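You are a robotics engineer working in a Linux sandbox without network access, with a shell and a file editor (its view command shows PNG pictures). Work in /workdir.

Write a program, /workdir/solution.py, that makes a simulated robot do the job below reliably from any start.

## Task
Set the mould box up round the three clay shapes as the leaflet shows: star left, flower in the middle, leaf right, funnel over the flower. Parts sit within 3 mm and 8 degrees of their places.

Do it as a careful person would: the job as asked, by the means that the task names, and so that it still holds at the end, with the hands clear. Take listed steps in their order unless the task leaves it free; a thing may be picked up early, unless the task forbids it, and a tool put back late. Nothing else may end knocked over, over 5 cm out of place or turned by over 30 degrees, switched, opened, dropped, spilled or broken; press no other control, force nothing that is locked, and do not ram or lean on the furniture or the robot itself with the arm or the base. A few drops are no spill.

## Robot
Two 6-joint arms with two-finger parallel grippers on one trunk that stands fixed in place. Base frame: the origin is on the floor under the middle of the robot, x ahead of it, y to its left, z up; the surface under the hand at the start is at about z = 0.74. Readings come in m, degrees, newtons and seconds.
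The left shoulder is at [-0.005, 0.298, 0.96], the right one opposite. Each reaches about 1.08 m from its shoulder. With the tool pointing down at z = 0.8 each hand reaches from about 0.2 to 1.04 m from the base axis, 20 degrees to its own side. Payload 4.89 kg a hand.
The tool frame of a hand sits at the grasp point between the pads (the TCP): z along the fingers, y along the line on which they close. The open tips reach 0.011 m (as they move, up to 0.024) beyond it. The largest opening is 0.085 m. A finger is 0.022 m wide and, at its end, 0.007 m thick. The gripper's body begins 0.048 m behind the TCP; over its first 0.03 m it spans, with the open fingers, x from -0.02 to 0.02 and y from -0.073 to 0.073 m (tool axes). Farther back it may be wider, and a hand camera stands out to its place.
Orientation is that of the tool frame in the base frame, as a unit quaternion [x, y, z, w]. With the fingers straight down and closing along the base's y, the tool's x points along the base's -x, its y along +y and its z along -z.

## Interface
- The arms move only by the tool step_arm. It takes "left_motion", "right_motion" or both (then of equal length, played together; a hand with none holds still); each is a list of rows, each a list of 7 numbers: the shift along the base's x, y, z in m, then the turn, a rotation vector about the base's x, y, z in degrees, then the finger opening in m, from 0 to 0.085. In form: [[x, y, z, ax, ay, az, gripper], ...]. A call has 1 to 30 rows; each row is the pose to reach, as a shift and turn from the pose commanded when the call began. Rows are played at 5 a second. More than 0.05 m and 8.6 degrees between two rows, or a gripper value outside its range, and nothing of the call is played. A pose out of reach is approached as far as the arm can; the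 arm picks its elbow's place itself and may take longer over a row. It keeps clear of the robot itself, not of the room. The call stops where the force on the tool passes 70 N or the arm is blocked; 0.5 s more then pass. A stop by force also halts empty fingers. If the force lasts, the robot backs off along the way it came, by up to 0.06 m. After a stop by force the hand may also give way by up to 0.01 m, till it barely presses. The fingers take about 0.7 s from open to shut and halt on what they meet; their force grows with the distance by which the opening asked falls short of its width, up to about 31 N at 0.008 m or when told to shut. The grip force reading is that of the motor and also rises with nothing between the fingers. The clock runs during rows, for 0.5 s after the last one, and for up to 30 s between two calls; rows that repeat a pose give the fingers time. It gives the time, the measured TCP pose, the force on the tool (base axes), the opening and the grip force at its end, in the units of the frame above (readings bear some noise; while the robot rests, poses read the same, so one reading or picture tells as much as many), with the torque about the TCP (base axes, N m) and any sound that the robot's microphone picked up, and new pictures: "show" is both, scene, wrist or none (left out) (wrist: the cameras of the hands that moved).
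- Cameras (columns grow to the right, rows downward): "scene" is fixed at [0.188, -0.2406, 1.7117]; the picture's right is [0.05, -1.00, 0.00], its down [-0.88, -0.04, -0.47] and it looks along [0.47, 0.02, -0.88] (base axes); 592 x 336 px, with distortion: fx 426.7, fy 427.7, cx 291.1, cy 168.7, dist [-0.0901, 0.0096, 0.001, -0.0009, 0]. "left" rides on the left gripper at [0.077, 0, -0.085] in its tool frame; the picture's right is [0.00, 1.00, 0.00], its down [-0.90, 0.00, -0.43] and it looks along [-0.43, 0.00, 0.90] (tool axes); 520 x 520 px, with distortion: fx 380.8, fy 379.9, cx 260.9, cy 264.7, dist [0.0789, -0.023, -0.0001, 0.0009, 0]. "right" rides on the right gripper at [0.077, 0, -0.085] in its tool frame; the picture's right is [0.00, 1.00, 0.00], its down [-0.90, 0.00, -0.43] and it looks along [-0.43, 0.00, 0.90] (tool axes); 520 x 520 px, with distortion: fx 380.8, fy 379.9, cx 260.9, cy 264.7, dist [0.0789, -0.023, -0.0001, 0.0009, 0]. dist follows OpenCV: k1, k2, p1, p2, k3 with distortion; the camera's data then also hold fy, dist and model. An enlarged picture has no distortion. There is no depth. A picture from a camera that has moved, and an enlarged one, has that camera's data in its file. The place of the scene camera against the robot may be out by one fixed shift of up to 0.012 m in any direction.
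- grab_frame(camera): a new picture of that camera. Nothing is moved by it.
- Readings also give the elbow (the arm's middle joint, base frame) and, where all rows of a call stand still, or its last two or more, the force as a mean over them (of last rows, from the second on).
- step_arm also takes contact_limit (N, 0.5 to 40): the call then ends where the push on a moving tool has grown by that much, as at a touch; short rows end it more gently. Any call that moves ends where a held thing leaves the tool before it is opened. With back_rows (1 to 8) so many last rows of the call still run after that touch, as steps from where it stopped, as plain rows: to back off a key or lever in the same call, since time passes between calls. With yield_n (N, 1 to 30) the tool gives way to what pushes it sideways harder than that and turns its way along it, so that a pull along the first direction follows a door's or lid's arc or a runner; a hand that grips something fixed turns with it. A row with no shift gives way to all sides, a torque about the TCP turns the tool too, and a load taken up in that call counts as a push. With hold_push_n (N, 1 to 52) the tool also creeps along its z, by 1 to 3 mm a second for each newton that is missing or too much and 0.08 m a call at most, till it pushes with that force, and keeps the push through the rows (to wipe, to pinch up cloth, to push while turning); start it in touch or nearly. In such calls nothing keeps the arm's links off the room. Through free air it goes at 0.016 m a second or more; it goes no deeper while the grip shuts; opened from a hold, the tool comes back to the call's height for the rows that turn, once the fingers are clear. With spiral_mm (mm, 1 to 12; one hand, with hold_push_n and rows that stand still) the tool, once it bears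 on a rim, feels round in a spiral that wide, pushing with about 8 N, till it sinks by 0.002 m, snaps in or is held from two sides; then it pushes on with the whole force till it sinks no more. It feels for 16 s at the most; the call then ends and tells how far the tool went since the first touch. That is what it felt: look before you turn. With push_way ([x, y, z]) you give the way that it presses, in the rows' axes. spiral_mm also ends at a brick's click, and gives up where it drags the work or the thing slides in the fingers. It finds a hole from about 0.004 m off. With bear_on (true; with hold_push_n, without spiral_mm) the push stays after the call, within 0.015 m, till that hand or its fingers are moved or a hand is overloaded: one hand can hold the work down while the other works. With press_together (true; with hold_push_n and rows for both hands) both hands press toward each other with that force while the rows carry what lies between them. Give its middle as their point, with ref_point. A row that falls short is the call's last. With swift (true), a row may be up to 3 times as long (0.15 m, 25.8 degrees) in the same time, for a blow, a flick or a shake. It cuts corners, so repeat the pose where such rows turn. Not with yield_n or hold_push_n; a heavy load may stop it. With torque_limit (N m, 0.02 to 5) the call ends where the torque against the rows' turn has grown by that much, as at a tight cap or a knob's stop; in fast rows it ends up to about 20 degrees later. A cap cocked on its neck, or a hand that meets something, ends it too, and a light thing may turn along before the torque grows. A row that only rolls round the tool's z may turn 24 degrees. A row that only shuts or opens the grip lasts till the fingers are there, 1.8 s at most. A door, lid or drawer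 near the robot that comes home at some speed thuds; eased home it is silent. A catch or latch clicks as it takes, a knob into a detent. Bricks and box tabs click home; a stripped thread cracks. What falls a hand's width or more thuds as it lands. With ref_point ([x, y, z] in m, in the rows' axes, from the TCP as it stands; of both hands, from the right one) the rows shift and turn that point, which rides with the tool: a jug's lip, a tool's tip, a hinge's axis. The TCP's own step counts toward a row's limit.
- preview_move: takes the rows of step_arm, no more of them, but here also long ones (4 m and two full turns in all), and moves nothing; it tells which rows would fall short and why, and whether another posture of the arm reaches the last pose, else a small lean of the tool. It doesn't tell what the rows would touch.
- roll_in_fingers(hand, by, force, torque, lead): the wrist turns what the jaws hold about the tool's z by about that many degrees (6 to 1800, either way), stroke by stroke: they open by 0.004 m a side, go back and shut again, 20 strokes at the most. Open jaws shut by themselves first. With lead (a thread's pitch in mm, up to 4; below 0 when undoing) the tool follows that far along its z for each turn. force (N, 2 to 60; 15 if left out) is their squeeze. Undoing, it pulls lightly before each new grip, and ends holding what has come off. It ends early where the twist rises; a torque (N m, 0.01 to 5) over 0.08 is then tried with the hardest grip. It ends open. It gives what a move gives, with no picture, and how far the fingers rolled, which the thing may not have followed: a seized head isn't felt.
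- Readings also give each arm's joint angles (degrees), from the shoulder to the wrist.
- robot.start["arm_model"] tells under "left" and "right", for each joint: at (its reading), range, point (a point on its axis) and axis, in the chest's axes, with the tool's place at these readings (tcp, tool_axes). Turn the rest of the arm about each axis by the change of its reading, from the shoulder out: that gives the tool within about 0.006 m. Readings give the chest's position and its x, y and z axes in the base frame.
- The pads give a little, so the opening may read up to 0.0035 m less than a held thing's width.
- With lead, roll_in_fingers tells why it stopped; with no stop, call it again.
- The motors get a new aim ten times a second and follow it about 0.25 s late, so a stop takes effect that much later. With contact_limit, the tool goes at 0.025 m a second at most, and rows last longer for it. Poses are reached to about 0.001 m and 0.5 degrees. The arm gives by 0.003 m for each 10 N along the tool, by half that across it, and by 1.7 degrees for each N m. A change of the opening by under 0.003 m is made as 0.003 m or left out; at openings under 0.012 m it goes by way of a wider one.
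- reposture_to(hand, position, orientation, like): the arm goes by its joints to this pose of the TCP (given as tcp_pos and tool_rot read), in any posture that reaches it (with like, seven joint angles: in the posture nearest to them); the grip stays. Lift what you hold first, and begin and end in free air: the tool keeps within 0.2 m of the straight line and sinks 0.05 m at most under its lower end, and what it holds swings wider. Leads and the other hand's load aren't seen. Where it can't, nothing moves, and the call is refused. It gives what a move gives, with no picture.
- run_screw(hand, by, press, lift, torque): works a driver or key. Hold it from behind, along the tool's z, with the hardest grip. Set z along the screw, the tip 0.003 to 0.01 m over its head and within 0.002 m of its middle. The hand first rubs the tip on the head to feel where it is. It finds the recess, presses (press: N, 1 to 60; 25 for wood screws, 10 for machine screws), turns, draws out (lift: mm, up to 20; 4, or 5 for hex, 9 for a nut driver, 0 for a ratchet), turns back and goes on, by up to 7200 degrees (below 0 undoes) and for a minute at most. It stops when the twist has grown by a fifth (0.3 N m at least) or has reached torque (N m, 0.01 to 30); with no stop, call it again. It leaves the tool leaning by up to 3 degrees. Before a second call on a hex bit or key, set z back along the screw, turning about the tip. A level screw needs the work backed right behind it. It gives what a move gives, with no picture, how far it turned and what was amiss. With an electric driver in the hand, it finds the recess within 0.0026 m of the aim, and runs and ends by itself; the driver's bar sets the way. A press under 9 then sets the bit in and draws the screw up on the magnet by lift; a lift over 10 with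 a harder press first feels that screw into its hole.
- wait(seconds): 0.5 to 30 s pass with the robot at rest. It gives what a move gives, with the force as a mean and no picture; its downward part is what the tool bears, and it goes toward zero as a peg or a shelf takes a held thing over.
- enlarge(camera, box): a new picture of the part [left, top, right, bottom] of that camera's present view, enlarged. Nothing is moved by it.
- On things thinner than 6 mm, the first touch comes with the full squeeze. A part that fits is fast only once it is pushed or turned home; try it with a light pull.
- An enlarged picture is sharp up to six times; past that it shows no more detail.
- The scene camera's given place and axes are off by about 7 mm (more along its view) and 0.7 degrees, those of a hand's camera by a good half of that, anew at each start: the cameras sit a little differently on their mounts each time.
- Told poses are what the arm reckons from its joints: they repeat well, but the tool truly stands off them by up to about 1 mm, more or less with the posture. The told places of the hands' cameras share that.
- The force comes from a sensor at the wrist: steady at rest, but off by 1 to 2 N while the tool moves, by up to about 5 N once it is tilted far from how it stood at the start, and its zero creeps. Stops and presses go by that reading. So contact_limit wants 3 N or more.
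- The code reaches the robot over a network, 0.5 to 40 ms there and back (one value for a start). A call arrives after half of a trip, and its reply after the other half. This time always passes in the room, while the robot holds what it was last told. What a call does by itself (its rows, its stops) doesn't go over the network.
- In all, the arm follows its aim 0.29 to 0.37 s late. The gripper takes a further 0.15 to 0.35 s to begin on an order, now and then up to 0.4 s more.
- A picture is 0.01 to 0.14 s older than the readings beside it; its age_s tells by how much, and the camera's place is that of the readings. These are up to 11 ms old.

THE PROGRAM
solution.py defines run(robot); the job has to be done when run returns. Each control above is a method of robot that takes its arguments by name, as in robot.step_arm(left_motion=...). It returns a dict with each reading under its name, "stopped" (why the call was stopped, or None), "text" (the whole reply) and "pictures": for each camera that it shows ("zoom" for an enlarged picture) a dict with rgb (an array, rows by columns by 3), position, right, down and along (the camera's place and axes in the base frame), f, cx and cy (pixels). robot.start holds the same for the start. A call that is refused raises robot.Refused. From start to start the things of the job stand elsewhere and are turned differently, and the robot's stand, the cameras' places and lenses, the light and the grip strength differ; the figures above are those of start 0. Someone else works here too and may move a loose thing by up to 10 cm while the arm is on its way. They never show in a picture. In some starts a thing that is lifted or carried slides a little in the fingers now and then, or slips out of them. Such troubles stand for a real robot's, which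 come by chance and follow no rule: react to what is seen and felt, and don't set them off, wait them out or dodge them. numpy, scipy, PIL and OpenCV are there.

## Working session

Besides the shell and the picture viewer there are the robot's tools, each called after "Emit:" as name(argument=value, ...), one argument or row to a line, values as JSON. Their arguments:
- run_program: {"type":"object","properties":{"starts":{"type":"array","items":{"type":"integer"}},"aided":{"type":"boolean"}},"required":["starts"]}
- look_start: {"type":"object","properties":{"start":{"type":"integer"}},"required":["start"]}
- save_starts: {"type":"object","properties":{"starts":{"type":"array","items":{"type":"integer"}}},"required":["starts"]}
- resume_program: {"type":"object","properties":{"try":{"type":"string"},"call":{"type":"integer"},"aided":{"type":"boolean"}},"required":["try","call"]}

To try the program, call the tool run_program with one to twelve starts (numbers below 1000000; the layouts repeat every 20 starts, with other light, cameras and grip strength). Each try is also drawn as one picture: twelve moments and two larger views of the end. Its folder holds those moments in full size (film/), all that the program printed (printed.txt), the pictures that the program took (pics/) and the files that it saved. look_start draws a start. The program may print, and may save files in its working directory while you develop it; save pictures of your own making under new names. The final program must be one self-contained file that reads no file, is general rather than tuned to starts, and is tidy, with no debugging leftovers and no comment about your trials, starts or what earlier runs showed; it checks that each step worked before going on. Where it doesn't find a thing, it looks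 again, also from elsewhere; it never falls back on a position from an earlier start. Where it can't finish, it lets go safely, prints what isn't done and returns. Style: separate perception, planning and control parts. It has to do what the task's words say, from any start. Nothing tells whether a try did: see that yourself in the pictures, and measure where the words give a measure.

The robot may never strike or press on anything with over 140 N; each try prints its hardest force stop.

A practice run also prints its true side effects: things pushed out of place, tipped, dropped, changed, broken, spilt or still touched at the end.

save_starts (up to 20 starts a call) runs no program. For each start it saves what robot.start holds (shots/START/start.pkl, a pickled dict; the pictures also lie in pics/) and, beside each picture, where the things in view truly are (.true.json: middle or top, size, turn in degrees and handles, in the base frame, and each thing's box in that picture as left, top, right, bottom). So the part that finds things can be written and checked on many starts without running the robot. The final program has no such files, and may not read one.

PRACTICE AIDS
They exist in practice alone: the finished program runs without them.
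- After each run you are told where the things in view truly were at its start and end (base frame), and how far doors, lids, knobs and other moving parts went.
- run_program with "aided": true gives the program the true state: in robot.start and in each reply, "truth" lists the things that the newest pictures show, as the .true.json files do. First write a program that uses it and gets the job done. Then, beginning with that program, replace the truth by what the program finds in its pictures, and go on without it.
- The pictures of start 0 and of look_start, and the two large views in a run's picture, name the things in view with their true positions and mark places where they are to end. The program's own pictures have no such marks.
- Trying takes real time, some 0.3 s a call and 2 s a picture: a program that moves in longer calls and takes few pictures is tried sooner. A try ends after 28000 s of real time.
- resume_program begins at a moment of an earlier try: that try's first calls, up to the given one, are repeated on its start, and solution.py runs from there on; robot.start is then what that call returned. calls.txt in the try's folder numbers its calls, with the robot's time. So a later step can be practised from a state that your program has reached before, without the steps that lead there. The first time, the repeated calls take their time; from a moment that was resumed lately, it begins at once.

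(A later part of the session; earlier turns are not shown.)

Emit:
run_program(
  starts=[79,80,81,82,83,84,85,86,87,88],
  aided=true,
)

```text
start 79: the program ran to its end; ended at 854 s after 429 calls; force stops 0; side effects: none; picture: runs/027_start79/film.png
truly, at the start (base frame, m): cream clay star middle [0.544, -0.17, 0.751], turned 52.0 degrees; brown clay flower middle [0.547, -0.317, 0.751], turned 116.0 degrees; grey clay leaf middle [0.595, -0.1, 0.764], turned -173.0 degrees; pink key stud middle [0.639, -0.138, 0.764], turned 5.0 degrees; pink key stud middle [0.589, 0.064, 0.764], turned -9.0 degrees; long blue wall middle [0.633, 0.19, 0.781], turned -90.0 degrees; long blue wall middle [0.743, 0.19, 0.781], turned -90.0 degrees; short blue wall middle [0.798, 0.19, 0.781], turned -90.0 degrees; short blue wall middle [0.688, 0.19, 0.781], turned -90.0 degrees; orange corner clip middle [0.818, -0.19, 0.761], turned 156.0 degrees; orange corner clip middle [0.707, -0.236, 0.761], turned 66.0 degrees; orange corner clip middle [0.755, -0.172, 0.761], turned -90.0 degrees; orange corner clip middle [0.785, -0.247, 0.761], turned -10.0 degrees; white funnel bridge middle [0.819, -0.371, 0.773], turned -42.0 degrees; yellow t-shirt middle [0.717, -0.525, 0.775], its own corners (two of the hem, then the upper outer ends) [[0.636, -0.52, 0.742], [0.712, -0.502, 0.741], [0.733, -0.623, 0.741], [0.656, -0.452, 0.743]], the middle of its top edge [0.809, -0.578, 0.742], 17% lying open; black mould base middle [0.728, -0.03, 0.763], turned -90.0 degrees
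truly, at the end (base frame, m): cream clay star middle [0.728, 0.012, 0.775], turned 90.0 degrees; brown clay flower middle [0.728, -0.031, 0.775], turned -90.0 degrees; grey clay leaf middle [0.729, -0.072, 0.775], turned -90.0 degrees; pink key stud middle [0.754, -0.009, 0.776], turned 8.0 degrees; pink key stud middle [0.702, -0.052, 0.776], turned 122.0 degrees; long blue wall middle [0.769, -0.03, 0.788], turned -90.0 degrees; long blue wall middle [0.688, -0.031, 0.788], turned -90.0 degrees; short blue wall middle [0.728, -0.098, 0.788], turned 0.0 degrees; short blue wall middle [0.729, 0.038, 0.788], turned -180.0 degrees; orange corner clip middle [0.695, 0.031, 0.811], turned -89.0 degrees; orange corner clip middle [0.695, -0.091, 0.811], turned 0.0 degrees; orange corner clip middle [0.761, 0.03, 0.811], turned 180.0 degrees; orange corner clip middle [0.761, -0.09, 0.811], turned 90.0 degrees; white funnel bridge middle [0.728, -0.03, 0.827], turned -90.0 degrees; black mould base middle [0.728, -0.03, 0.763], turned -90.0 degrees; mould parts board middle [0.718, -0.03, 0.753], turned -90.0 degrees
The stud is in place.
The stud is in place.
The flower is in place.
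The leaf is in place.
The star is in place.
The long wall is in place.
The long wall is in place.
The short wall is in place.
The short wall is in place.
The clip is in place.
The clip is in place.
The clip is in place.
The clip is in place.
The bridge is in place.
The mould box is set up.

start 80: the program ran to its end; ended at 1076 s after 511 calls; force stops 0; side effects: none; picture: runs/027_start80/film.png
truly, at the start (base frame, m): cream clay star middle [0.461, -0.365, 0.751], turned 156.0 degrees; brown clay flower middle [0.603, -0.4, 0.763], turned 55.0 degrees; grey clay leaf middle [0.563, -0.27, 0.765], turned -90.0 degrees; pink key stud middle [0.484, -0.271, 0.752], turned -31.0 degrees; pink key stud middle [0.554, -0.222, 0.764], turned -168.0 degrees; long blue wall middle [0.583, 0.09, 0.781], turned -90.0 degrees; long blue wall middle [0.693, 0.09, 0.781], turned -90.0 degrees; short blue wall middle [0.748, 0.09, 0.781], turned -90.0 degrees; short blue wall middle [0.638, 0.09, 0.781], turned -90.0 degrees; orange corner clip middle [0.788, -0.293, 0.761], turned 80.0 degrees; orange corner clip middle [0.635, -0.342, 0.761], turned -90.0 degrees; orange corner clip middle [0.634, -0.269, 0.761], turned 131.0 degrees; orange corner clip middle [0.802, -0.228, 0.761], turned 14.0 degrees; white funnel bridge middle [0.744, -0.44, 0.773], turned 17.0 degrees; black mould base middle [0.678, -0.13, 0.763], turned -90.0 degrees; mould parts board middle [0.668, -0.13, 0.753], turned -90.0 degrees
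truly, at the end (base frame, m): cream clay star middle [0.678, -0.088, 0.775], turned 90.0 degrees; brown clay flower middle [0.678, -0.13, 0.775], turned 90.0 degrees; grey clay leaf middle [0.678, -0.172, 0.775], turned -90.0 degrees; pink key stud middle [0.652, -0.151, 0.776], turned -10.0 degrees; pink key stud middle [0.704, -0.109, 0.776], turned -140.0 degrees; long blue wall middle [0.719, -0.13, 0.788], turned -90.0 degrees; long blue wall middle [0.638, -0.13, 0.788], turned -90.0 degrees; short blue wall middle [0.678, -0.198, 0.788], turned -180.0 degrees; short blue wall middle [0.677, -0.062, 0.788], turned -180.0 degrees; orange corner clip middle [0.711, -0.19, 0.811], turned 91.0 degrees; orange corner clip middle [0.711, -0.069, 0.811], turned -180.0 degrees; orange corner clip middle [0.646, -0.191, 0.811], turned 0.0 degrees; orange corner clip middle [0.645, -0.069, 0.811], turned -90.0 degrees; white funnel bridge middle [0.678, -0.13, 0.827], turned -90.0 degrees; black mould base middle [0.678, -0.13, 0.763], turned -90.0 degrees; mould parts board middle [0.668, -0.13, 0.753], turned -90.0 degrees
The stud is in place.
Trouble: the stud is no longer where it was
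Trouble: the stud has to be put aside for now
The stud is in place.
The flower is in place.
The leaf is in place.
The star is in place.
The long wall is in place.
The long wall is in place.
The short wall is in place.
The short wall is in place.
The clip is in place.
The clip is in place.
The clip is in place.
The clip is in place.
The bridge is in place.
The mould box is set up.

start 81: the program ran to its end; ended at 923 s after 448 calls; force stops 0; side effects: none; picture: runs/027_start81/film.png
truly, at the start (base frame, m): cream clay star middle [0.492, -0.156, 0.75], turned -11.0 degrees; brown clay flower middle [0.613, -0.24, 0.765], turned -90.0 degrees; grey clay leaf middle [0.541, -0.148, 0.752], turned 8.0 degrees; pink key stud middle [0.586, 0.134, 0.764], turned -21.0 degrees; pink key stud middle [0.585, 0.104, 0.764], turned 68.0 degrees; long blue wall middle [0.633, 0.24, 0.781], turned -90.0 degrees; long blue wall middle [0.743, 0.24, 0.781], turned -90.0 degrees; short blue wall middle [0.798, 0.24, 0.781], turned -90.0 degrees; short blue wall middle [0.688, 0.24, 0.781], turned -90.0 degrees; orange corner clip middle [0.746, -0.161, 0.761], turned 18.0 degrees; orange corner clip middle [0.83, -0.152, 0.761], turned 27.0 degrees; orange corner clip middle [0.685, -0.183, 0.761], turned -169.0 degrees; orange corner clip middle [0.854, -0.019, 0.761], turned -166.0 degrees; white funnel bridge middle [0.795, -0.285, 0.773], turned -75.0 degrees; black mould base middle [0.728, 0.02, 0.763], turned -90.0 degrees; mould parts board middle [0.718, 0.02, 0.753], turned -90.0 degrees
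truly, at the end (base frame, m): cream clay star middle [0.728, 0.062, 0.775], turned -90.0 degrees; brown clay flower middle [0.728, 0.019, 0.775], turned -90.0 degrees; grey clay leaf middle [0.728, -0.022, 0.775], turned -90.0 degrees; pink key stud middle [0.755, 0.04, 0.776], turned -42.0 degrees; pink key stud middle [0.703, -0.002, 0.776], turned 93.0 degrees; long blue wall middle [0.769, 0.02, 0.788], turned -90.0 degrees; long blue wall middle [0.688, 0.019, 0.788], turned -90.0 degrees; short blue wall middle [0.728, -0.048, 0.788], turned -180.0 degrees; short blue wall middle [0.728, 0.087, 0.788], turned -180.0 degrees; orange corner clip middle [0.761, -0.04, 0.811], turned 90.0 degrees; orange corner clip middle [0.695, 0.08, 0.811], turned -90.0 degrees; orange corner clip middle [0.696, -0.041, 0.811], turned 0.0 degrees; orange corner clip middle [0.761, 0.08, 0.811], turned -180.0 degrees; white funnel bridge middle [0.728, 0.019, 0.827], turned -90.0 degrees; black mould base middle [0.728, 0.02, 0.763], turned -90.0 degrees; mould parts board middle [0.718, 0.02, 0.753], turned -90.0 degrees
The stud is in place.
The stud is in place.
The leaf is in place.
The star is in place.
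The flower is in place.
The long wall is in place.
The long wall is in place.
The short wall is in place.
The short wall is in place.
The clip is in place.
The clip is in place.
The clip is in place.
The clip is in place.
The bridge is in place.
The mould box is set up.

start 82: the program ran to its end; ended at 1191 s after 557 calls; force stops 0; side effects: none; picture: runs/027_start82/film.png
truly, at the start (base frame, m): cream clay star middle [0.606, -0.206, 0.762], turned 31.0 degrees; brown clay flower middle [0.484, -0.358, 0.751], turned 177.0 degrees; grey clay leaf middle [0.467, -0.129, 0.751], turned 3.0 degrees; pink key stud middle [0.503, -0.257, 0.752], turned 54.0 degrees; pink key stud middle [0.551, 0.001, 0.764], turned -38.0 degrees; long blue wall middle [0.583, 0.14, 0.781], turned -90.0 degrees; long blue wall middle [0.693, 0.14, 0.781], turned -90.0 degrees; short blue wall middle [0.748, 0.14, 0.781], turned -90.0 degrees; short blue wall middle [0.638, 0.14, 0.781], turned -90.0 degrees; orange corner clip middle [0.801, -0.079, 0.761], turned -18.0 degrees; orange corner clip middle [0.718, -0.21, 0.761], turned -80.0 degrees; orange corner clip middle [0.792, -0.221, 0.761], turned -101.0 degrees; orange corner clip middle [0.705, -0.292, 0.761], turned -90.0 degrees; white funnel bridge middle [0.782, -0.351, 0.773], turned -171.0 degrees; black mould base middle [0.678, -0.08, 0.763], turned -90.0 degrees; mould parts board middle [0.668, -0.08, 0.753], turned -90.0 degrees
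truly, at the end (base frame, m): cream clay star middle [0.678, -0.038, 0.775], turned -90.0 degrees; brown clay flower middle [0.677, -0.08, 0.775], turned 90.0 degrees; grey clay leaf middle [0.678, -0.122, 0.775], turned 90.0 degrees; pink key stud middle [0.652, -0.101, 0.776], turned 180.0 degrees; pink key stud middle [0.704, -0.059, 0.776], turned -28.0 degrees; long blue wall middle [0.718, -0.08, 0.788], turned -90.0 degrees; long blue wall middle [0.637, -0.079, 0.788], turned -90.0 degrees; short blue wall middle [0.677, -0.148, 0.788], turned 0.0 degrees; short blue wall middle [0.678, -0.012, 0.788], turned 180.0 degrees; orange corner clip middle [0.644, -0.019, 0.811], turned -90.0 degrees; orange corner clip middle [0.71, -0.02, 0.811], turned 180.0 degrees; orange corner clip middle [0.71, -0.141, 0.811], turned 90.0 degrees; orange corner clip middle [0.645, -0.14, 0.811], turned 0.0 degrees; white funnel bridge middle [0.677, -0.079, 0.827], turned 90.0 degrees; black mould base middle [0.678, -0.08, 0.763], turned -90.0 degrees; mould parts board middle [0.668, -0.08, 0.753], turned -90.0 degrees
The stud is in place.
The stud is in place.
Trouble: the leaf has left the left hand
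The leaf is in place.
The flower is in place.
The star is in place.
The long wall is in place.
The long wall is in place.
Trouble: the short wall has left the left hand
The short wall is in place.
The short wall is in place.
The clip is in place.
The clip is in place.
The clip is in place.
The clip is in place.
The bridge is in place.
The mould box is set up.

start 83: the program ran to its end; ended at 1017 s after 487 calls; force stops 0; side effects: none; picture: runs/027_start83/film.png
truly, at the start (base frame, m): cream clay star middle [0.452, -0.177, 0.752], turned -151.0 degrees; brown clay flower middle [0.422, -0.243, 0.751], turned -131.0 degrees; grey clay leaf middle [0.477, -0.01, 0.764], turned -93.0 degrees; pink key stud middle [0.458, 0.073, 0.752], turned 16.0 degrees; pink key stud middle [0.51, 0.133, 0.764], turned 75.0 degrees; long blue wall middle [0.533, 0.24, 0.781], turned -90.0 degrees; long blue wall middle [0.643, 0.24, 0.781], turned -90.0 degrees; short blue wall middle [0.698, 0.24, 0.781], turned -90.0 degrees; short blue wall middle [0.588, 0.24, 0.781], turned -90.0 degrees; orange corner clip middle [0.585, -0.122, 0.761], turned -90.0 degrees; orange corner clip middle [0.617, -0.181, 0.761], turned -121.0 degrees; orange corner clip middle [0.655, -0.122, 0.761], turned -90.0 degrees; orange corner clip middle [0.712, -0.191, 0.761], turned -56.0 degrees; white funnel bridge middle [0.599, -0.28, 0.773], turned 132.0 degrees; black mould base middle [0.628, 0.02, 0.763], turned -90.0 degrees; mould parts board middle [0.618, 0.02, 0.753], turned -90.0 degrees
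truly, at the end (base frame, m): cream clay star middle [0.629, 0.061, 0.775], turned 90.0 degrees; brown clay flower middle [0.628, 0.02, 0.775], turned -90.0 degrees; grey clay leaf middle [0.628, -0.022, 0.775], turned -90.0 degrees; pink key stud middle [0.602, -0.002, 0.776], turned 131.0 degrees; pink key stud middle [0.654, 0.041, 0.776], turned 32.0 degrees; long blue wall middle [0.669, 0.02, 0.788], turned -90.0 degrees; long blue wall middle [0.588, 0.02, 0.788], turned -90.0 degrees; short blue wall middle [0.628, -0.048, 0.788], turned -180.0 degrees; short blue wall middle [0.628, 0.088, 0.788], turned 180.0 degrees; orange corner clip middle [0.595, -0.041, 0.811], turned 0.0 degrees; orange corner clip middle [0.662, 0.08, 0.811], turned 179.0 degrees; orange corner clip middle [0.661, -0.04, 0.811], turned 91.0 degrees; orange corner clip middle [0.595, 0.081, 0.811], turned -90.0 degrees; white funnel bridge middle [0.628, 0.02, 0.827], turned -90.0 degrees; black mould base middle [0.628, 0.02, 0.763], turned -90.0 degrees; mould parts board middle [0.618, 0.02, 0.753], turned -90.0 degrees
The stud is in place.
The stud is in place.
The star is in place.
The leaf is in place.
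Trouble: the flower is no longer where it was
The flower is in place.
The long wall is in place.
The long wall is in place.
The short wall is in place.
The short wall is in place.
The clip is in place.
The clip is in place.
The clip is in place.
The clip is in place.
The bridge is in place.
The mould box is set up.

start 84: the program ran to its end; ended at 977 s after 451 calls; force stops 0; side effects: none; picture: runs/027_start84/film.png
truly, at the start (base frame, m): cream clay star middle [0.492, -0.285, 0.751], turned -52.0 degrees; brown clay flower middle [0.584, -0.431, 0.763], turned -61.0 degrees; grey clay leaf middle [0.492, -0.223, 0.752], turned -44.0 degrees; pink key stud middle [0.501, 0.016, 0.752], turned 59.0 degrees; pink key stud middle [0.549, -0.021, 0.764], turned 146.0 degrees; long blue wall middle [0.583, 0.14, 0.781], turned -90.0 degrees; long blue wall middle [0.693, 0.14, 0.781], turned -90.0 degrees; short blue wall middle [0.748, 0.14, 0.781], turned -90.0 degrees; short blue wall middle [0.638, 0.14, 0.781], turned -90.0 degrees; orange corner clip middle [0.642, -0.211, 0.761], turned -164.0 degrees; orange corner clip middle [0.789, -0.271, 0.761], turned -66.0 degrees; orange corner clip middle [0.778, -0.167, 0.761], turned -8.0 degrees; orange corner clip middle [0.709, -0.284, 0.761], turned -155.0 degrees; white funnel bridge middle [0.767, -0.356, 0.773], turned 81.0 degrees; yellow t-shirt middle [0.667, -0.575, 0.775], its own corners (two of the hem, then the upper outer ends) [[0.586, -0.57, 0.742], [0.662, -0.552, 0.741], [0.683, -0.673, 0.741], [0.606, -0.502, 0.743]], the middle of its top edge [0.759, -0.628, 0.742], 17% lying open; black mould base middle [0.678, -0.08, 0.763], turned -90.0 degrees
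truly, at the end (base frame, m): cream clay star middle [0.678, -0.038, 0.775], turned 90.0 degrees; brown clay flower middle [0.678, -0.08, 0.775], turned 90.0 degrees; grey clay leaf middle [0.678, -0.122, 0.775], turned 90.0 degrees; pink key stud middle [0.653, -0.101, 0.776], turned -111.0 degrees; pink key stud middle [0.704, -0.059, 0.776], turned -151.0 degrees; long blue wall middle [0.719, -0.08, 0.788], turned -90.0 degrees; long blue wall middle [0.638, -0.08, 0.788], turned -90.0 degrees; short blue wall middle [0.678, -0.148, 0.788], turned 0.0 degrees; short blue wall middle [0.678, -0.012, 0.788], turned 180.0 degrees; orange corner clip middle [0.646, -0.141, 0.811], turned 0.0 degrees; orange corner clip middle [0.645, -0.02, 0.811], turned -90.0 degrees; orange corner clip middle [0.711, -0.141, 0.811], turned 89.0 degrees; orange corner clip middle [0.711, -0.019, 0.811], turned 180.0 degrees; white funnel bridge middle [0.679, -0.081, 0.827], turned -90.0 degrees; black mould base middle [0.678, -0.08, 0.763], turned -90.0 degrees; mould parts board middle [0.668, -0.08, 0.753], turned -90.0 degrees
The stud is in place.
The stud is in place.
The leaf is in place.
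The star is in place.
The flower is in place.
The long wall is in place.
The long wall is in place.
The short wall is in place.
The short wall is in place.
The clip is in place.
The clip is in place.
The clip is in place.
The clip is in place.
The bridge is in place.
The mould box is set up.

start 85: the program ran to its end; ended at 910 s after 440 calls; force stops 0; side effects: none; picture: runs/027_start85/film.png
truly, at the start (base frame, m): cream clay star middle [0.513, -0.23, 0.765], turned -90.0 degrees; brown clay flower middle [0.565, -0.38, 0.763], turned -151.0 degrees; grey clay leaf middle [0.513, -0.17, 0.765], turned -90.0 degrees; pink key stud middle [0.487, -0.136, 0.764], turned 102.0 degrees; pink key stud middle [0.461, -0.075, 0.752], turned 25.0 degrees; long blue wall middle [0.533, 0.19, 0.781], turned -90.0 degrees; long blue wall middle [0.643, 0.19, 0.781], turned -90.0 degrees; short blue wall middle [0.698, 0.19, 0.781], turned -90.0 degrees; short blue wall middle [0.588, 0.19, 0.781], turned -90.0 degrees; orange corner clip middle [0.734, -0.229, 0.761], turned 86.0 degrees; orange corner clip middle [0.59, -0.223, 0.761], turned -169.0 degrees; orange corner clip middle [0.749, 0.079, 0.761], turned -114.0 degrees; orange corner clip middle [0.665, -0.204, 0.761], turned -153.0 degrees; white funnel bridge middle [0.653, -0.332, 0.773], turned 149.0 degrees; black mould base middle [0.628, -0.03, 0.763], turned -90.0 degrees; mould parts board middle [0.618, -0.03, 0.753], turned -90.0 degrees
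truly, at the end (base frame, m): cream clay star middle [0.628, 0.012, 0.775], turned -90.0 degrees; brown clay flower middle [0.628, -0.03, 0.775], turned -90.0 degrees; grey clay leaf middle [0.628, -0.072, 0.775], turned -90.0 degrees; pink key stud middle [0.654, -0.009, 0.776], turned 169.0 degrees; pink key stud middle [0.602, -0.051, 0.776], turned -110.0 degrees; long blue wall middle [0.669, -0.03, 0.788], turned -90.0 degrees; long blue wall middle [0.587, -0.03, 0.788], turned -90.0 degrees; short blue wall middle [0.627, -0.098, 0.788], turned 180.0 degrees; short blue wall middle [0.628, 0.038, 0.788], turned 180.0 degrees; orange corner clip middle [0.66, -0.091, 0.811], turned 90.0 degrees; orange corner clip middle [0.594, -0.09, 0.811], turned 0.0 degrees; orange corner clip middle [0.594, 0.03, 0.811], turned -90.0 degrees; orange corner clip middle [0.661, 0.031, 0.811], turned 180.0 degrees; white funnel bridge middle [0.628, -0.03, 0.827], turned -90.0 degrees; black mould base middle [0.628, -0.03, 0.763], turned -90.0 degrees; mould parts board middle [0.618, -0.03, 0.753], turned -90.0 degrees
The stud is in place.
The stud is in place.
The leaf is in place.
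The star is in place.
The flower is in place.
The long wall is in place.
The long wall is in place.
The short wall is in place.
The short wall is in place.
The clip is in place.
The clip is in place.
The clip is in place.
The clip is in place.
The bridge is in place.
The mould box is set up.

start 86: the program ran to its end; ended at 1094 s after 536 calls; force stops 0; side effects: none; picture: runs/027_start86/film.png
truly, at the start (base frame, m): cream clay star middle [0.55, -0.22, 0.75], turned -133.0 degrees; brown clay flower middle [0.51, -0.282, 0.751], turned 66.0 degrees; grey clay leaf middle [0.514, -0.101, 0.752], turned -163.0 degrees; pink key stud middle [0.561, -0.169, 0.752], turned 90.0 degrees; pink key stud middle [0.557, 0.064, 0.752], turned 45.0 degrees; long blue wall middle [0.633, 0.19, 0.781], turned -90.0 degrees; long blue wall middle [0.743, 0.19, 0.781], turned -90.0 degrees; short blue wall middle [0.798, 0.19, 0.781], turned -90.0 degrees; short blue wall middle [0.688, 0.19, 0.781], turned -90.0 degrees; orange corner clip middle [0.846, -0.247, 0.761], turned -135.0 degrees; orange corner clip middle [0.685, -0.242, 0.761], turned -90.0 degrees; orange corner clip middle [0.763, -0.223, 0.761], turned 66.0 degrees; orange corner clip middle [0.85, 0.053, 0.761], turned 88.0 degrees; white funnel bridge middle [0.7, -0.385, 0.773], turned 103.0 degrees; yellow t-shirt middle [0.717, -0.525, 0.775], its own corners (two of the hem, then the upper outer ends) [[0.636, -0.52, 0.742], [0.712, -0.502, 0.741], [0.733, -0.623, 0.741], [0.656, -0.452, 0.743]], the middle of its top edge [0.809, -0.578, 0.742], 17% lying open; black mould base middle [0.728, -0.03, 0.763], turned -90.0 degrees
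truly, at the end (base frame, m): cream clay star middle [0.722, 0.013, 0.775], turned 87.0 degrees; brown clay flower middle [0.72, -0.029, 0.775], turned 88.0 degrees; grey clay leaf middle [0.718, -0.071, 0.775], turned 88.0 degrees; pink key stud middle [0.693, -0.049, 0.776], turned 83.0 degrees; pink key stud middle [0.747, -0.009, 0.776], turned -62.0 degrees; long blue wall middle [0.76, -0.03, 0.788], turned -92.0 degrees; long blue wall middle [0.679, -0.027, 0.788], turned -92.0 degrees; short blue wall middle [0.717, -0.097, 0.788], turned -2.0 degrees; short blue wall middle [0.723, 0.039, 0.788], turned 178.0 degrees; orange corner clip middle [0.75, -0.09, 0.811], turned 88.0 degrees; orange corner clip middle [0.684, -0.088, 0.811], turned -2.0 degrees; orange corner clip middle [0.755, 0.031, 0.811], turned 178.0 degrees; orange corner clip middle [0.69, 0.033, 0.811], turned -92.0 degrees; white funnel bridge middle [0.72, -0.028, 0.827], turned 88.0 degrees; black mould base middle [0.72, -0.029, 0.763], turned -92.0 degrees; mould parts board middle [0.718, -0.03, 0.753], turned -90.0 degrees
The stud is in place.
The stud is in place.
The leaf is in place.
The star is in place.
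The flower is in place.
The long wall is in place.
The long wall is in place.
The short wall is in place.
Trouble: the short wall sits 5.2 mm and 1 degrees off its place
Trouble: the clip has left the right hand
The clip is in place.
The clip is in place.
The clip is in place.
The clip is in place.
The bridge is in place.
The mould box is set up.

start 87: the program ran to its end; ended at 831 s after 420 calls; force stops 0; side effects: none; picture: runs/027_start87/film.png
truly, at the start (base frame, m): cream clay star middle [0.513, -0.18, 0.765], turned -90.0 degrees; brown clay flower middle [0.535, -0.346, 0.763], turned 85.0 degrees; grey clay leaf middle [0.513, -0.12, 0.765], turned -90.0 degrees; pink key stud middle [0.458, -0.093, 0.752], turned -73.0 degrees; long blue wall middle [0.533, 0.24, 0.781], turned -90.0 degrees; long blue wall middle [0.643, 0.24, 0.781], turned -90.0 degrees; short blue wall middle [0.698, 0.24, 0.781], turned -90.0 degrees; short blue wall middle [0.588, 0.24, 0.781], turned -90.0 degrees; orange corner clip middle [0.582, -0.126, 0.761], turned 178.0 degrees; orange corner clip middle [0.585, -0.192, 0.761], turned -90.0 degrees; orange corner clip middle [0.752, -0.095, 0.761], turned -104.0 degrees; orange corner clip middle [0.723, -0.15, 0.761], turned -94.0 degrees; white funnel bridge middle [0.671, -0.261, 0.773], turned -136.0 degrees; black mould base middle [0.628, 0.02, 0.763], turned -90.0 degrees; yellow t-shirt middle [0.617, -0.475, 0.775], its own corners (two of the hem, then the upper outer ends) [[0.536, -0.47, 0.742], [0.612, -0.452, 0.741], [0.633, -0.573, 0.741], [0.556, -0.402, 0.743]], the middle of its top edge [0.709, -0.528, 0.742], 17% lying open; mould parts board middle [0.618, 0.02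, 0.753], turned -90.0 degrees
truly, at the end (base frame, m): cream clay star middle [0.628, 0.061, 0.775], turned -90.0 degrees; brown clay flower middle [0.628, 0.02, 0.775], turned -90.0 degrees; grey clay leaf middle [0.628, -0.022, 0.775], turned -90.0 degrees; pink key stud middle [0.602, -0.001, 0.776], turned -12.0 degrees; pink key stud middle [0.654, 0.04, 0.776], turned -146.0 degrees; long blue wall middle [0.668, 0.019, 0.788], turned -90.0 degrees; long blue wall middle [0.587, 0.019, 0.788], turned -90.0 degrees; short blue wall middle [0.628, -0.048, 0.788], turned -180.0 degrees; short blue wall middle [0.629, 0.087, 0.788], turned 180.0 degrees; orange corner clip middle [0.595, -0.041, 0.811], turned 0.0 degrees; orange corner clip middle [0.661, 0.08, 0.811], turned -179.0 degrees; orange corner clip middle [0.595, 0.081, 0.811], turned -90.0 degrees; orange corner clip middle [0.661, -0.041, 0.811], turned 90.0 degrees; white funnel bridge middle [0.628, 0.021, 0.827], turned 90.0 degrees; black mould base middle [0.628, 0.02, 0.763], turned -90.0 degrees; mould parts board middle [0.618, 0.02, 0.753], turned -90.0 degrees
The stud is in place.
The stud is in place.
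The leaf is in place.
The star is in place.
The flower is in place.
The long wall is in place.
The long wall is in place.
The short wall is in place.
The short wall is in place.
The clip is in place.
The clip is in place.
The clip is in place.
The clip is in place.
The bridge is in place.
The mould box is set up.

start 88: the program ran to its end; ended at 1261 s after 595 calls; force stops 0; side effects: none; picture: runs/027_start88/film.png
truly, at the start (base frame, m): cream clay star middle [0.538, -0.312, 0.751], turned 6.0 degrees; brown clay flower middle [0.613, -0.34, 0.765], turned -90.0 degrees; grey clay leaf middle [0.54, -0.219, 0.751], turned -69.0 degrees; pink key stud middle [0.612, -0.137, 0.764], turned -23.0 degrees; pink key stud middle [0.653, -0.268, 0.764], turned 41.0 degrees; long blue wall middle [0.633, 0.14, 0.781], turned -90.0 degrees; long blue wall middle [0.743, 0.14, 0.781], turned -90.0 degrees; short blue wall middle [0.798, 0.14, 0.781], turned -90.0 degrees; short blue wall middle [0.688, 0.14, 0.781], turned -90.0 degrees; orange corner clip middle [0.822, -0.212, 0.761], turned -33.0 degrees; orange corner clip middle [0.699, -0.216, 0.761], turned -175.0 degrees; orange corner clip middle [0.845, -0.071, 0.761], turned -23.0 degrees; orange corner clip middle [0.756, -0.278, 0.761], turned 158.0 degrees; white funnel bridge middle [0.742, -0.404, 0.773], turned -141.0 degrees; black mould base middle [0.728, -0.08, 0.763], turned -90.0 degrees; mould parts board middle [0.718, -0.08, 0.753], turned -90.0 degrees
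truly, at the end (base frame, m): cream clay star middle [0.728, -0.038, 0.775], turned -90.0 degrees; brown clay flower middle [0.729, -0.079, 0.775], turned -90.0 degrees; grey clay leaf middle [0.728, -0.121, 0.775], turned -90.0 degrees; pink key stud middle [0.702, -0.1, 0.776], turned 37.0 degrees; pink key stud middle [0.755, -0.058, 0.776], turned 93.0 degrees; long blue wall middle [0.769, -0.079, 0.788], turned -90.0 degrees; long blue wall middle [0.688, -0.079, 0.788], turned -90.0 degrees; short blue wall middle [0.728, -0.147, 0.788], turned 0.0 degrees; short blue wall middle [0.729, -0.011, 0.788], turned -180.0 degrees; orange corner clip middle [0.761, -0.139, 0.811], turned 90.0 degrees; orange corner clip middle [0.695, -0.14, 0.811], turned 0.0 degrees; orange corner clip middle [0.696, -0.018, 0.811], turned -90.0 degrees; orange corner clip middle [0.762, -0.019, 0.811], turned 180.0 degrees; white funnel bridge middle [0.729, -0.08, 0.827], turned 90.0 degrees; black mould base middle [0.728, -0.079, 0.763], turned -90.0 degrees; mould parts board middle [0.718, -0.08, 0.753], turned -90.0 degrees
The stud is in place.
Trouble: the stud is no longer where it was
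Trouble: the stud has to be put aside for now
The stud is in place.
The leaf is in place.
The star is in place.
The flower is in place.
The long wall is in place.
The long wall is in place.
The short wall is in place.
The short wall is in place.
The clip is in place.
Trouble: the clip has shifted in the fingers too far to be set in
Trouble: the clip has shifted in the fingers too far to be set in
Trouble: there is no spot to put the clip down on
The clip is in place.
The clip is in place.
The clip is in place.
The bridge is in place.
The mould box is set up.
```

```bash
cd /workdir; grep -n "Trouble" runs/027_start86/log.txt runs/027_start88/log.txt; cat dev/debug.py | head -120
```

```text
# ---- development recorder (never part of the final file)
import pickle as _pk, time as _tm, traceback as _tb
class _Stream:
    n=0
    def __init__(s,name,mode): s.f=open(name,mode); s.b='b' in mode
    def __len__(s): return s.n
    def append(s,x):
        s.n+=1
        if s.b: _pk.dump(x,s.f)
        else: s.f.write(x+'\n')
        s.f.flush()
_LOG=_Stream('log.txt','w'); _PICS=_Stream('pics.pkl','wb'); _ST={'t':0,'where':[]}
def _say(*a): _LOG.append(f"[{_ST['t']:.0f}s cpu{_tm.process_time():.0f}] "+' '.join(str(x) for x in a))
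np.set_printoptions(suppress=True,precision=2,linewidth=200)
def _pp(p): return f"{(p[:3,3]*1e3).round(1)} t{tilt_of(p):.1f} y{yaw_of(p):.1f}"
def _wrap(cls,name,after=None):
    f=getattr(cls,name)
    def g(self,*a,**k):
        _ST['where'].append(name)
        try:
            r=f(self,*a,**k)
            if after: after(self,r,*a,**k)
            return r
        except Trouble as e:
            if not getattr(e,'seen',0): e.seen=1; _say('TROUBLE in','/'.join(_ST['where']),e)
            raise
        finally: _ST['where'].pop()
    setattr(cls,name,g)
_look=Hand.look
def _look2(self,*a):
    p=_look(self,*a); p.n=len(_PICS); sc=_ST['A'].scene
    _PICS.append(dict(where='/'.join(_ST['where']),side=self.side,jpg=cv2.imencode('.png',p.rgb)[1],tool=p.tool,f=p.f,centre=p.centre,opening=p.opening,truth=_ST.get('truth'),held=self.held,load=self.load and self.load.kind.name,
      scene=sc and dict(clutter=[h.pieces for h in sc.clutter],board=sc.board.copy(),base=sc.base.copy(),parts=[(q.kind.name,q.pose.copy(),q.seat) for q in sc.parts]),call=_ST.get('n')))
    return p
Hand.look=_look2
_FITS=[]
_fp=fit_pose; _sp=search_pose
def _name(s): return next((k.name for k in KINDS if k.solid is s),{id(BASE):'base',id(BOARD):'board',id(PEG_SOLID):'peg'}.get(id(s),'base'))
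def fit_pose(solid,pose,pictures,*a,**k):
    r=_fp(solid,pose,pictures,*a,**k)
    if not _ST.get('quiet'):
        _FITS.append((_name(solid),[p.n for p in pictures],pose,r.pose))
        _say('   fit',len(_FITS)-1,_name(solid),'pics',[p.n for p in pictures],f'sup {r.support:.2f}/{r.in_sight:.2f} n{r.seen} d',((apply(r.pose,solid.centre)-apply(pose,solid.centre))*1e3).round(1),turn_between(pose,r.pose).round(1))
    return r
def search_pose(kind,spot,pictures,*a,**k):
    _ST['quiet']=1; r=_sp(kind,spot,pictures,*a,**k); _ST['quiet']=0; _FITS.append((kind.name,[p.n for p in pictures],r.pose,r.pose))
    _say('   search',len(_FITS)-1,kind.name,(spot*1e3).round(),'pics',[p.n for p in pictures],f'sup {r.support:.2f}/{r.in_sight:.2f}',_pp(r.pose)); return r
_wrap(Crew,'find_kit',lambda s,r,a:_say('kit base',_pp(s.scene.base),'board',_pp(s.scene.board)))
_wrap(Crew,'survey',lambda s,r:_say('survey',[(p.kind.name,p.seat,*(p.middle*1e3).round().astype(int).tolist(),round(tilt_of(p.pose))) for p in s.scene.parts],'missing',[k.name for k in KINDS if s.scene.missing(k)]))
_wrap(Crew,'measure',lambda s,r,h,p:_say('measured',h.side,p.kind.name,(p.middle*1e3).round(1),_pp(p.pose)))
_wrap(TransferPlanner,'cheapest',lambda s,r:_say('PLAN',s.kind.name,r and f"cost {r.cost:.1f} {r.picker.side}->{r.placer.side} w {r.pick_grip.width*1e3:.0f}/{r.place_grip.width*1e3:.0f} gripcost {r.pick_grip.cost:.1f} tilt {180-tilt_of(s.part.pose@r.pick_grip.tool):.0f}/{180-tilt_of(r.place_grip.tool):.0f} seat {r.seat} tcp {(r.place_grip.tool[:3,3]*1e3).round(1)}"))
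_wrap(Hand,'creep',lambda s,r,g,*a:_say('  creep','TOUCH' if r else '','err',((s.pose[:3,3]-g[:3,3])*1e3).round(2),f"{angle_between(s.pose,g):.2f}",'F',np.round(s.reading[s.side+'_ft_force'],1),'call',_ST['n']))
_wrap(Hand,'shut_on',lambda s,r,p,g:_say(' shut',f'{s.width*1e3:.1f} vs {g.width*1e3:.1f}'))
_wrap(Crew,'travel'); _wrap(Crew,'find_peg')
_wrap(TransferPlanner,'any_pick',lambda s,r:_say('ANYPICK',r and f"{r[0].side} w {r[1].width*1e3:.1f} room {r[1].room*1e3:.0f} cost {r[1].cost:.1f} tilt {180-tilt_of(s.part.pose@r[1].tool):.0f}"))
for _n in('take','hand_over','measure_load','measure_seat','insert','confirm','final_check','put_down','mount','advance','free_hands','shove'): _wrap(Assembler,_n,(lambda n:lambda s,r,*a,**k:_say('done',n,'call',_ST['n']) if n in('insert','mount','hand_over','put_down','final_check') else None)(_n))
_init=Assembler.__init__
def _init2(s,r): _ST['A']=s; _init(s,r)
Assembler.__init__=_init2
_run=run
def _inject(robot,n,k): return getattr(robot,n)(**k)
def run(robot):
    class Spy:
        start=robot.start; Refused=robot.Refused
        def __getattr__(s,n):
            def f(**k):
                r=_inject(robot,n,k); _ST['n']=_ST.get('n',0)+1; _ST['t']=r.get('time',_ST['t'])
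                if 'truth' in r and r.get('pictures'): _ST['truth']=r['truth']
                if r.get('stopped') and 'contact_limit' not in k: _say('STOPPED',r['stopped'],'call',_ST['n'])
                if r.get('stopped') and 'contact_limit' in k: _say('  stop:',str(r['stopped'])[:70])
                for line in r.get('text','').splitlines():
                    if 'sound' in line or 'heard' in line or 'short' in line: _say('TEXT',line[:200])
                return r
            return f
    try: _run(Spy())
    except Exception: _say(_tb.format_exc()); print(_tb.format_exc()[-900:])
    A=_ST['A']; import resource; _say('end maxrss MB',resource.getrusage(resource.RUSAGE_SELF).ru_maxrss//1024)
    _pk.dump(dict(start={k:v for k,v in robot.start.items() if k!='text'},fits=_FITS,mounts={h.side:h.camera.mount for h in A.hands}),open('rec.pkl','wb'))
```

```bash
cd /workdir; n=$(grep -n "TROUBLE" runs/027_start86/log.txt | head -1 | cut -d: -f1); sed -n "$((n-62)),$((n+12))p" runs/027_start86/log.txt | cut -c1-230
```

```text
[636s cpu67]    fit 355 short wall pics [106] sup 0.81/1.00 n29 d [ 6.8  0.2 13.9] [ 0.4 34.7  0.5]
[636s cpu67]    fit 356 short wall pics [106] sup 0.69/1.00 n73 d [ 9.9 -0.8  9.7] [ 1.4 54.  -0.7]
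[636s cpu67]    fit 357 short wall pics [106] sup 0.71/1.00 n52 d [-8.2 -0.   3.3] [ 0.1  5.2 -0.1]
[636s cpu67]    fit 358 short wall pics [106] sup 0.72/1.00 n44 d [-6.  -0.   5.1] [ 0.1  5.  -0.1]
[636s cpu67]    fit 359 short wall pics [106] sup 0.82/1.00 n39 d [-7.3 -0.   5.3] [ 0.1  5.4 -0.1]
[636s cpu67]    fit 360 short wall pics [106] sup 0.85/1.00 n39 d [-4.6 -0.1  6.6] [ 0.1  2.3 -0.2]
[636s cpu67]    fit 361 short wall pics [106] sup 0.85/1.00 n35 d [-2.7  0.   0.1] [-0.   5.   0.1]
[636s cpu67]    fit 362 short wall pics [106] sup 0.88/1.00 n33 d [ 0.8  0.  -1.3] [-0.  -1.1  0.1]
[636s cpu67]    fit 363 short wall pics [106] sup 0.91/1.00 n35 d [ 0.4  0.  -2.1] [-0.  -5.1  0. ]
[636s cpu67]    fit 364 short wall pics [106] sup 0.75/1.00 n61 d [-7.1 -0.6  6.7] [ 0.3  1.8 -1.1]
[636s cpu67]    fit 365 short wall pics [106] sup 0.62/1.00 n71 d [-2.6 -0.7  5. ] [ 0.3  1.3 -1.4]
[636s cpu67]    fit 366 short wall pics [106] sup 0.64/1.00 n66 d [ 0.3 -0.7 -0.8] [ 0.3  4.4 -1.4]
[636s cpu67]    fit 367 short wall pics [106] sup 0.81/1.00 n53 d [-4.  -0.7  4.5] [ 0.6  1.3 -1.4]
[636s cpu67]    fit 368 short wall pics [106] sup 0.80/1.00 n48 d [-1.5 -0.6  1.1] [ 0.5  0.2 -1.3]
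[636s cpu67]    fit 369 short wall pics [106] sup 0.80/1.00 n48 d [ 0.4 -0.7  4.1] [ 0.5 -5.  -1.3]
[636s cpu67]    fit 370 short wall pics [106] sup 0.78/1.00 n42 d [ 1.4 -0.7  3.3] [ 0.3 -6.  -1.5]
[636s cpu67]    fit 371 short wall pics [106] sup 0.76/1.00 n38 d [ 1.2 -0.8  1.5] [ 0.2 -6.5 -1.7]
[636s cpu67]    fit 372 short wall pics [106] sup 0.76/1.00 n34 d [ 1.1 -0.9 -2.6] [ 0.1 -3.7 -2.2]
[636s cpu67]    fit 373 base pics [107] sup 0.82/1.00 n643 d [ 0.1 -0.1  0.1] [ 0.   0.  -0.1]
[636s cpu67]    fit 374 base pics [107] sup 0.82/1.00 n643 d [ 0.1 -0.1  0.1] [ 0.   0.  -0.1]
[636s cpu67]    fit 375 long wall pics [107] sup 0.00/0.00 n0 d [0. 0. 0.] [0. 0. 0.]
[636s cpu67]    fit 376 long wall pics [107] sup 0.95/1.00 n71 d [-0.4 -0.2 -0. ] [ 0.  -0.2  0.1]
[638s cpu67]   creep  err [ 0.1   0.15 -0.12] 0.29 F [2.4 0.  0.3] call 302
[640s cpu67]   stop: stopped in row 7 (left hand): the force on the tool changed by as much
[640s cpu67]   creep TOUCH err [0.3  0.15 9.6 ] 0.30 F [1.4 0.2 0.6] call 303
[643s cpu67]   creep  err [ 0.3  -0.05 -0.1 ] 0.24 F [1.  1.8 0. ] call 305
[643s cpu67]    fit 377 short wall pics [108] sup 0.90/1.00 n56 d [ 0.5 -0.1 -0.8] [-0.2 -0.4  0.1]
[643s cpu67]    fit 378 base pics [109] sup 0.86/1.00 n546 d [-1.6  0.  -0.1] [ 0.  -0.  -0.7]
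[643s cpu67]    fit 379 base pics [109] sup 0.86/1.00 n546 d [-1.6  0.  -0.1] [ 0.  -0.  -0.7]
[643s cpu67]    fit 380 long wall pics [109] sup 0.00/0.00 n0 d [0. 0. 0.] [0. 0. 0.]
[643s cpu67]    fit 381 long wall pics [109] sup 0.99/1.00 n69 d [-0.2 -0.3 -0. ] [0.1 0.1 0.1]
[644s cpu67]   creep  err [ 0.45 -0.25  0.67] 0.45 F [3.1 0.3 0.3] call 308
[646s cpu67]   stop: stopped in row 7 (left hand): the force on the tool changed by as much
[646s cpu67]   creep TOUCH err [ 0.35 -0.25  8.98] 0.35 F [1.2 0.2 0.8] call 309
[649s cpu67]   creep  err [ 0.35 -0.25  0.31] 0.37 F [ 2.9 -0.1  0.3] call 311
[649s cpu67]    fit 382 short wall pics [110] sup 0.92/1.00 n55 d [ 0.4 -0.1 -0.6] [-0.   0.5 -0. ]
[649s cpu67]    fit 383 base pics [111] sup 0.80/1.00 n635 d [-1.1 -0.2  0.2] [-0.   0.  -0.4]
[649s cpu68]    fit 384 base pics [111] sup 0.80/1.00 n635 d [-1.1 -0.2  0.2] [-0.   0.  -0.4]
[649s cpu68]    fit 385 long wall pics [111] sup 0.00/0.00 n0 d [0. 0. 0.] [0. 0. 0.]
[649s cpu68]    fit 386 long wall pics [111] sup 0.99/1.00 n69 d [-0.7 -0.2 -0. ] [ 0.  -0.7  0.1]
[651s cpu68]   creep  err [0.16 0.17 1.28] 0.33 F [4.  0.3 1. ] call 314
[653s cpu68]   stop: stopped in row 8 (left hand): the force on the tool changed by as much
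[653s cpu68]   creep TOUCH err [-0.34  0.17  7.65] 0.43 F [1.7 0.4 0.5] call 315
[656s cpu68]   creep  err [-0.44 -0.33  0.11] 0.36 F [ 0.9 -1.1 -0.9] call 317
[656s cpu68]    fit 387 short wall pics [112] sup 0.91/1.00 n49 d [ 0.2 -0.  -0.7] [ 0.1 -0.7 -0.3]
[656s cpu68]    fit 388 base pics [113] sup 0.17/1.00 n642 d [-0.2  0.1  0. ] [-0.   0.  -0.5]
[656s cpu68]    fit 389 base pics [113] sup 0.84/1.00 n648 d [-3.7  0.1  0.3] [-0.   0.  -0.7]
[656s cpu68]    fit 390 long wall pics [113] sup 0.00/0.00 n0 d [0. 0. 0.] [0. 0. 0.]
[656s cpu68]    fit 391 long wall pics [113] sup 0.95/1.00 n69 d [-0.  -0.2 -0. ] [0.1 0.3 0.1]
[658s cpu68]   creep  err [1.38 0.36 0.28] 0.37 F [ 3.1 -1.8  0.5] call 320
[660s cpu68]   stop: stopped in row 7 (left hand): the force on the tool changed by as much
[660s cpu68]   creep TOUCH err [ 0.38 -0.14  7.22] 0.12 F [2.2 0.  2.2] call 321
[664s cpu68] done insert call 323
[664s cpu68]    fit 392 base pics [114] sup 0.62/1.00 n703 d [-1.3  1.3 -0. ] [ 0.   0.  -0.3]
[664s cpu68]    fit 393 base pics [114] sup 0.81/1.00 n704 d [-1.7  1.3 -0.2] [ 0.  -0.  -0.4]
[664s cpu68]    fit 394 short wall pics [115] sup 0.94/1.00 n80 d [-2.4 -0.9  5.2] [-0.  0.  0.]
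[664s cpu68]    fit 395 short wall pics [115] sup 1.00/1.00 n80 d [-0.5  0.1  2.1] [-0.2 -1.   0.1]
[664s cpu68]    fit 396 short wall pics [115] sup 0.94/1.00 n96 d [ 0.8 -0.2 -1. ] [-0.1  3.4  0.1]
[672s cpu68]    fit 397 short wall pics [116, 117] sup 0.93/1.00 n194 d [ 1.1  0.2 -5.6] [-0.3  0.4  0.1]
[672s cpu68]    fit 398 base pics [118] sup 0.82/1.00 n821 d [ 0.1 -0.3 -0.5] [0. 0. 0.]
[672s cpu69]    fit 399 base pics [118] sup 0.82/1.00 n821 d [ 0.1 -0.3 -0.5] [0. 0. 0.]
[672s cpu69] measured left short wall [718.4 -96.3 782.5] [718.2 -96.4 756.5] t0.5 y177.8
[672s cpu69] TROUBLE in advance/mount/confirm the short wall sits 5.2 mm and 1 degrees off its place
[723s cpu70]    fit 400 base pics [119, 120, 121, 122, 123, 124, 125, 126, 127] sup 0.74/1.00 n10236 d [-0.5 -0.1 -0.1] [-0.  -0.   0.1]
[723s cpu71]    fit 401 base pics [119, 120, 121, 122, 123, 124, 125, 126, 127] sup 0.74/1.00 n10236 d [-0.5 -0.1 -0.1] [-0.  -0.   0.1]
[723s cpu71]    fit 402 long wall pics [127, 122, 119, 120] sup 0.87/1.00 n612 d [-0.6 -0.7 -1.5] [-0.   2.2  0.1]
[723s cpu71]    fit 403 long wall pics [127, 122, 119, 120] sup 0.87/1.00 n629 d [-0.1 -0.5 -1.1] [-0.2  0.6  0.1]
[723s cpu71]    fit 404 short wall pics [121, 120, 122, 127] sup 0.79/1.00 n476 d [-0.1 -0.3  0.1] [-0.5 -0.2 -0.2]
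[723s cpu71]    fit 405 short wall pics [121, 120, 122, 127] sup 0.79/1.00 n476 d [-0.  -0.2  0.1] [-0.4 -0.1 -0.2]
[723s cpu71]    fit 406 long wall pics [120, 122, 127, 123] sup 0.85/1.00 n733 d [-0.2  1.  -0.7] [-0.2 -0.1 -0. ]
[723s cpu71]    fit 407 long wall pics [120, 122, 127, 123] sup 0.85/1.00 n735 d [-0.2  0.4 -0.6] [-0.2 -0.2 -0. ]
[723s cpu72]    fit 408 short wall pics [126, 123, 125, 127] sup 0.51/0.85 n366 d [-0.2  0.1 -4. ] [-2.5  1.   0.5]
[723s cpu72]    fit 409 stud pics [127, 119, 123, 125] sup 0.79/1.00 n267 d [ 0.2  0.8 -0.3] [ 0.4 -0.2  5.8]
[723s cpu72]    fit 410 stud pics [127, 119, 123, 125] sup 0.76/1.00 n325 d [ 0.2  0.6 -0.2] [-0.4 -0.2 -0.1]
[723s cpu72]    fit 411 stud pics [120, 122, 127, 123] sup 0.73/0.87 n186 d [ 0.2  0.8 -0.7] [-0.1  2.   6.4]
```

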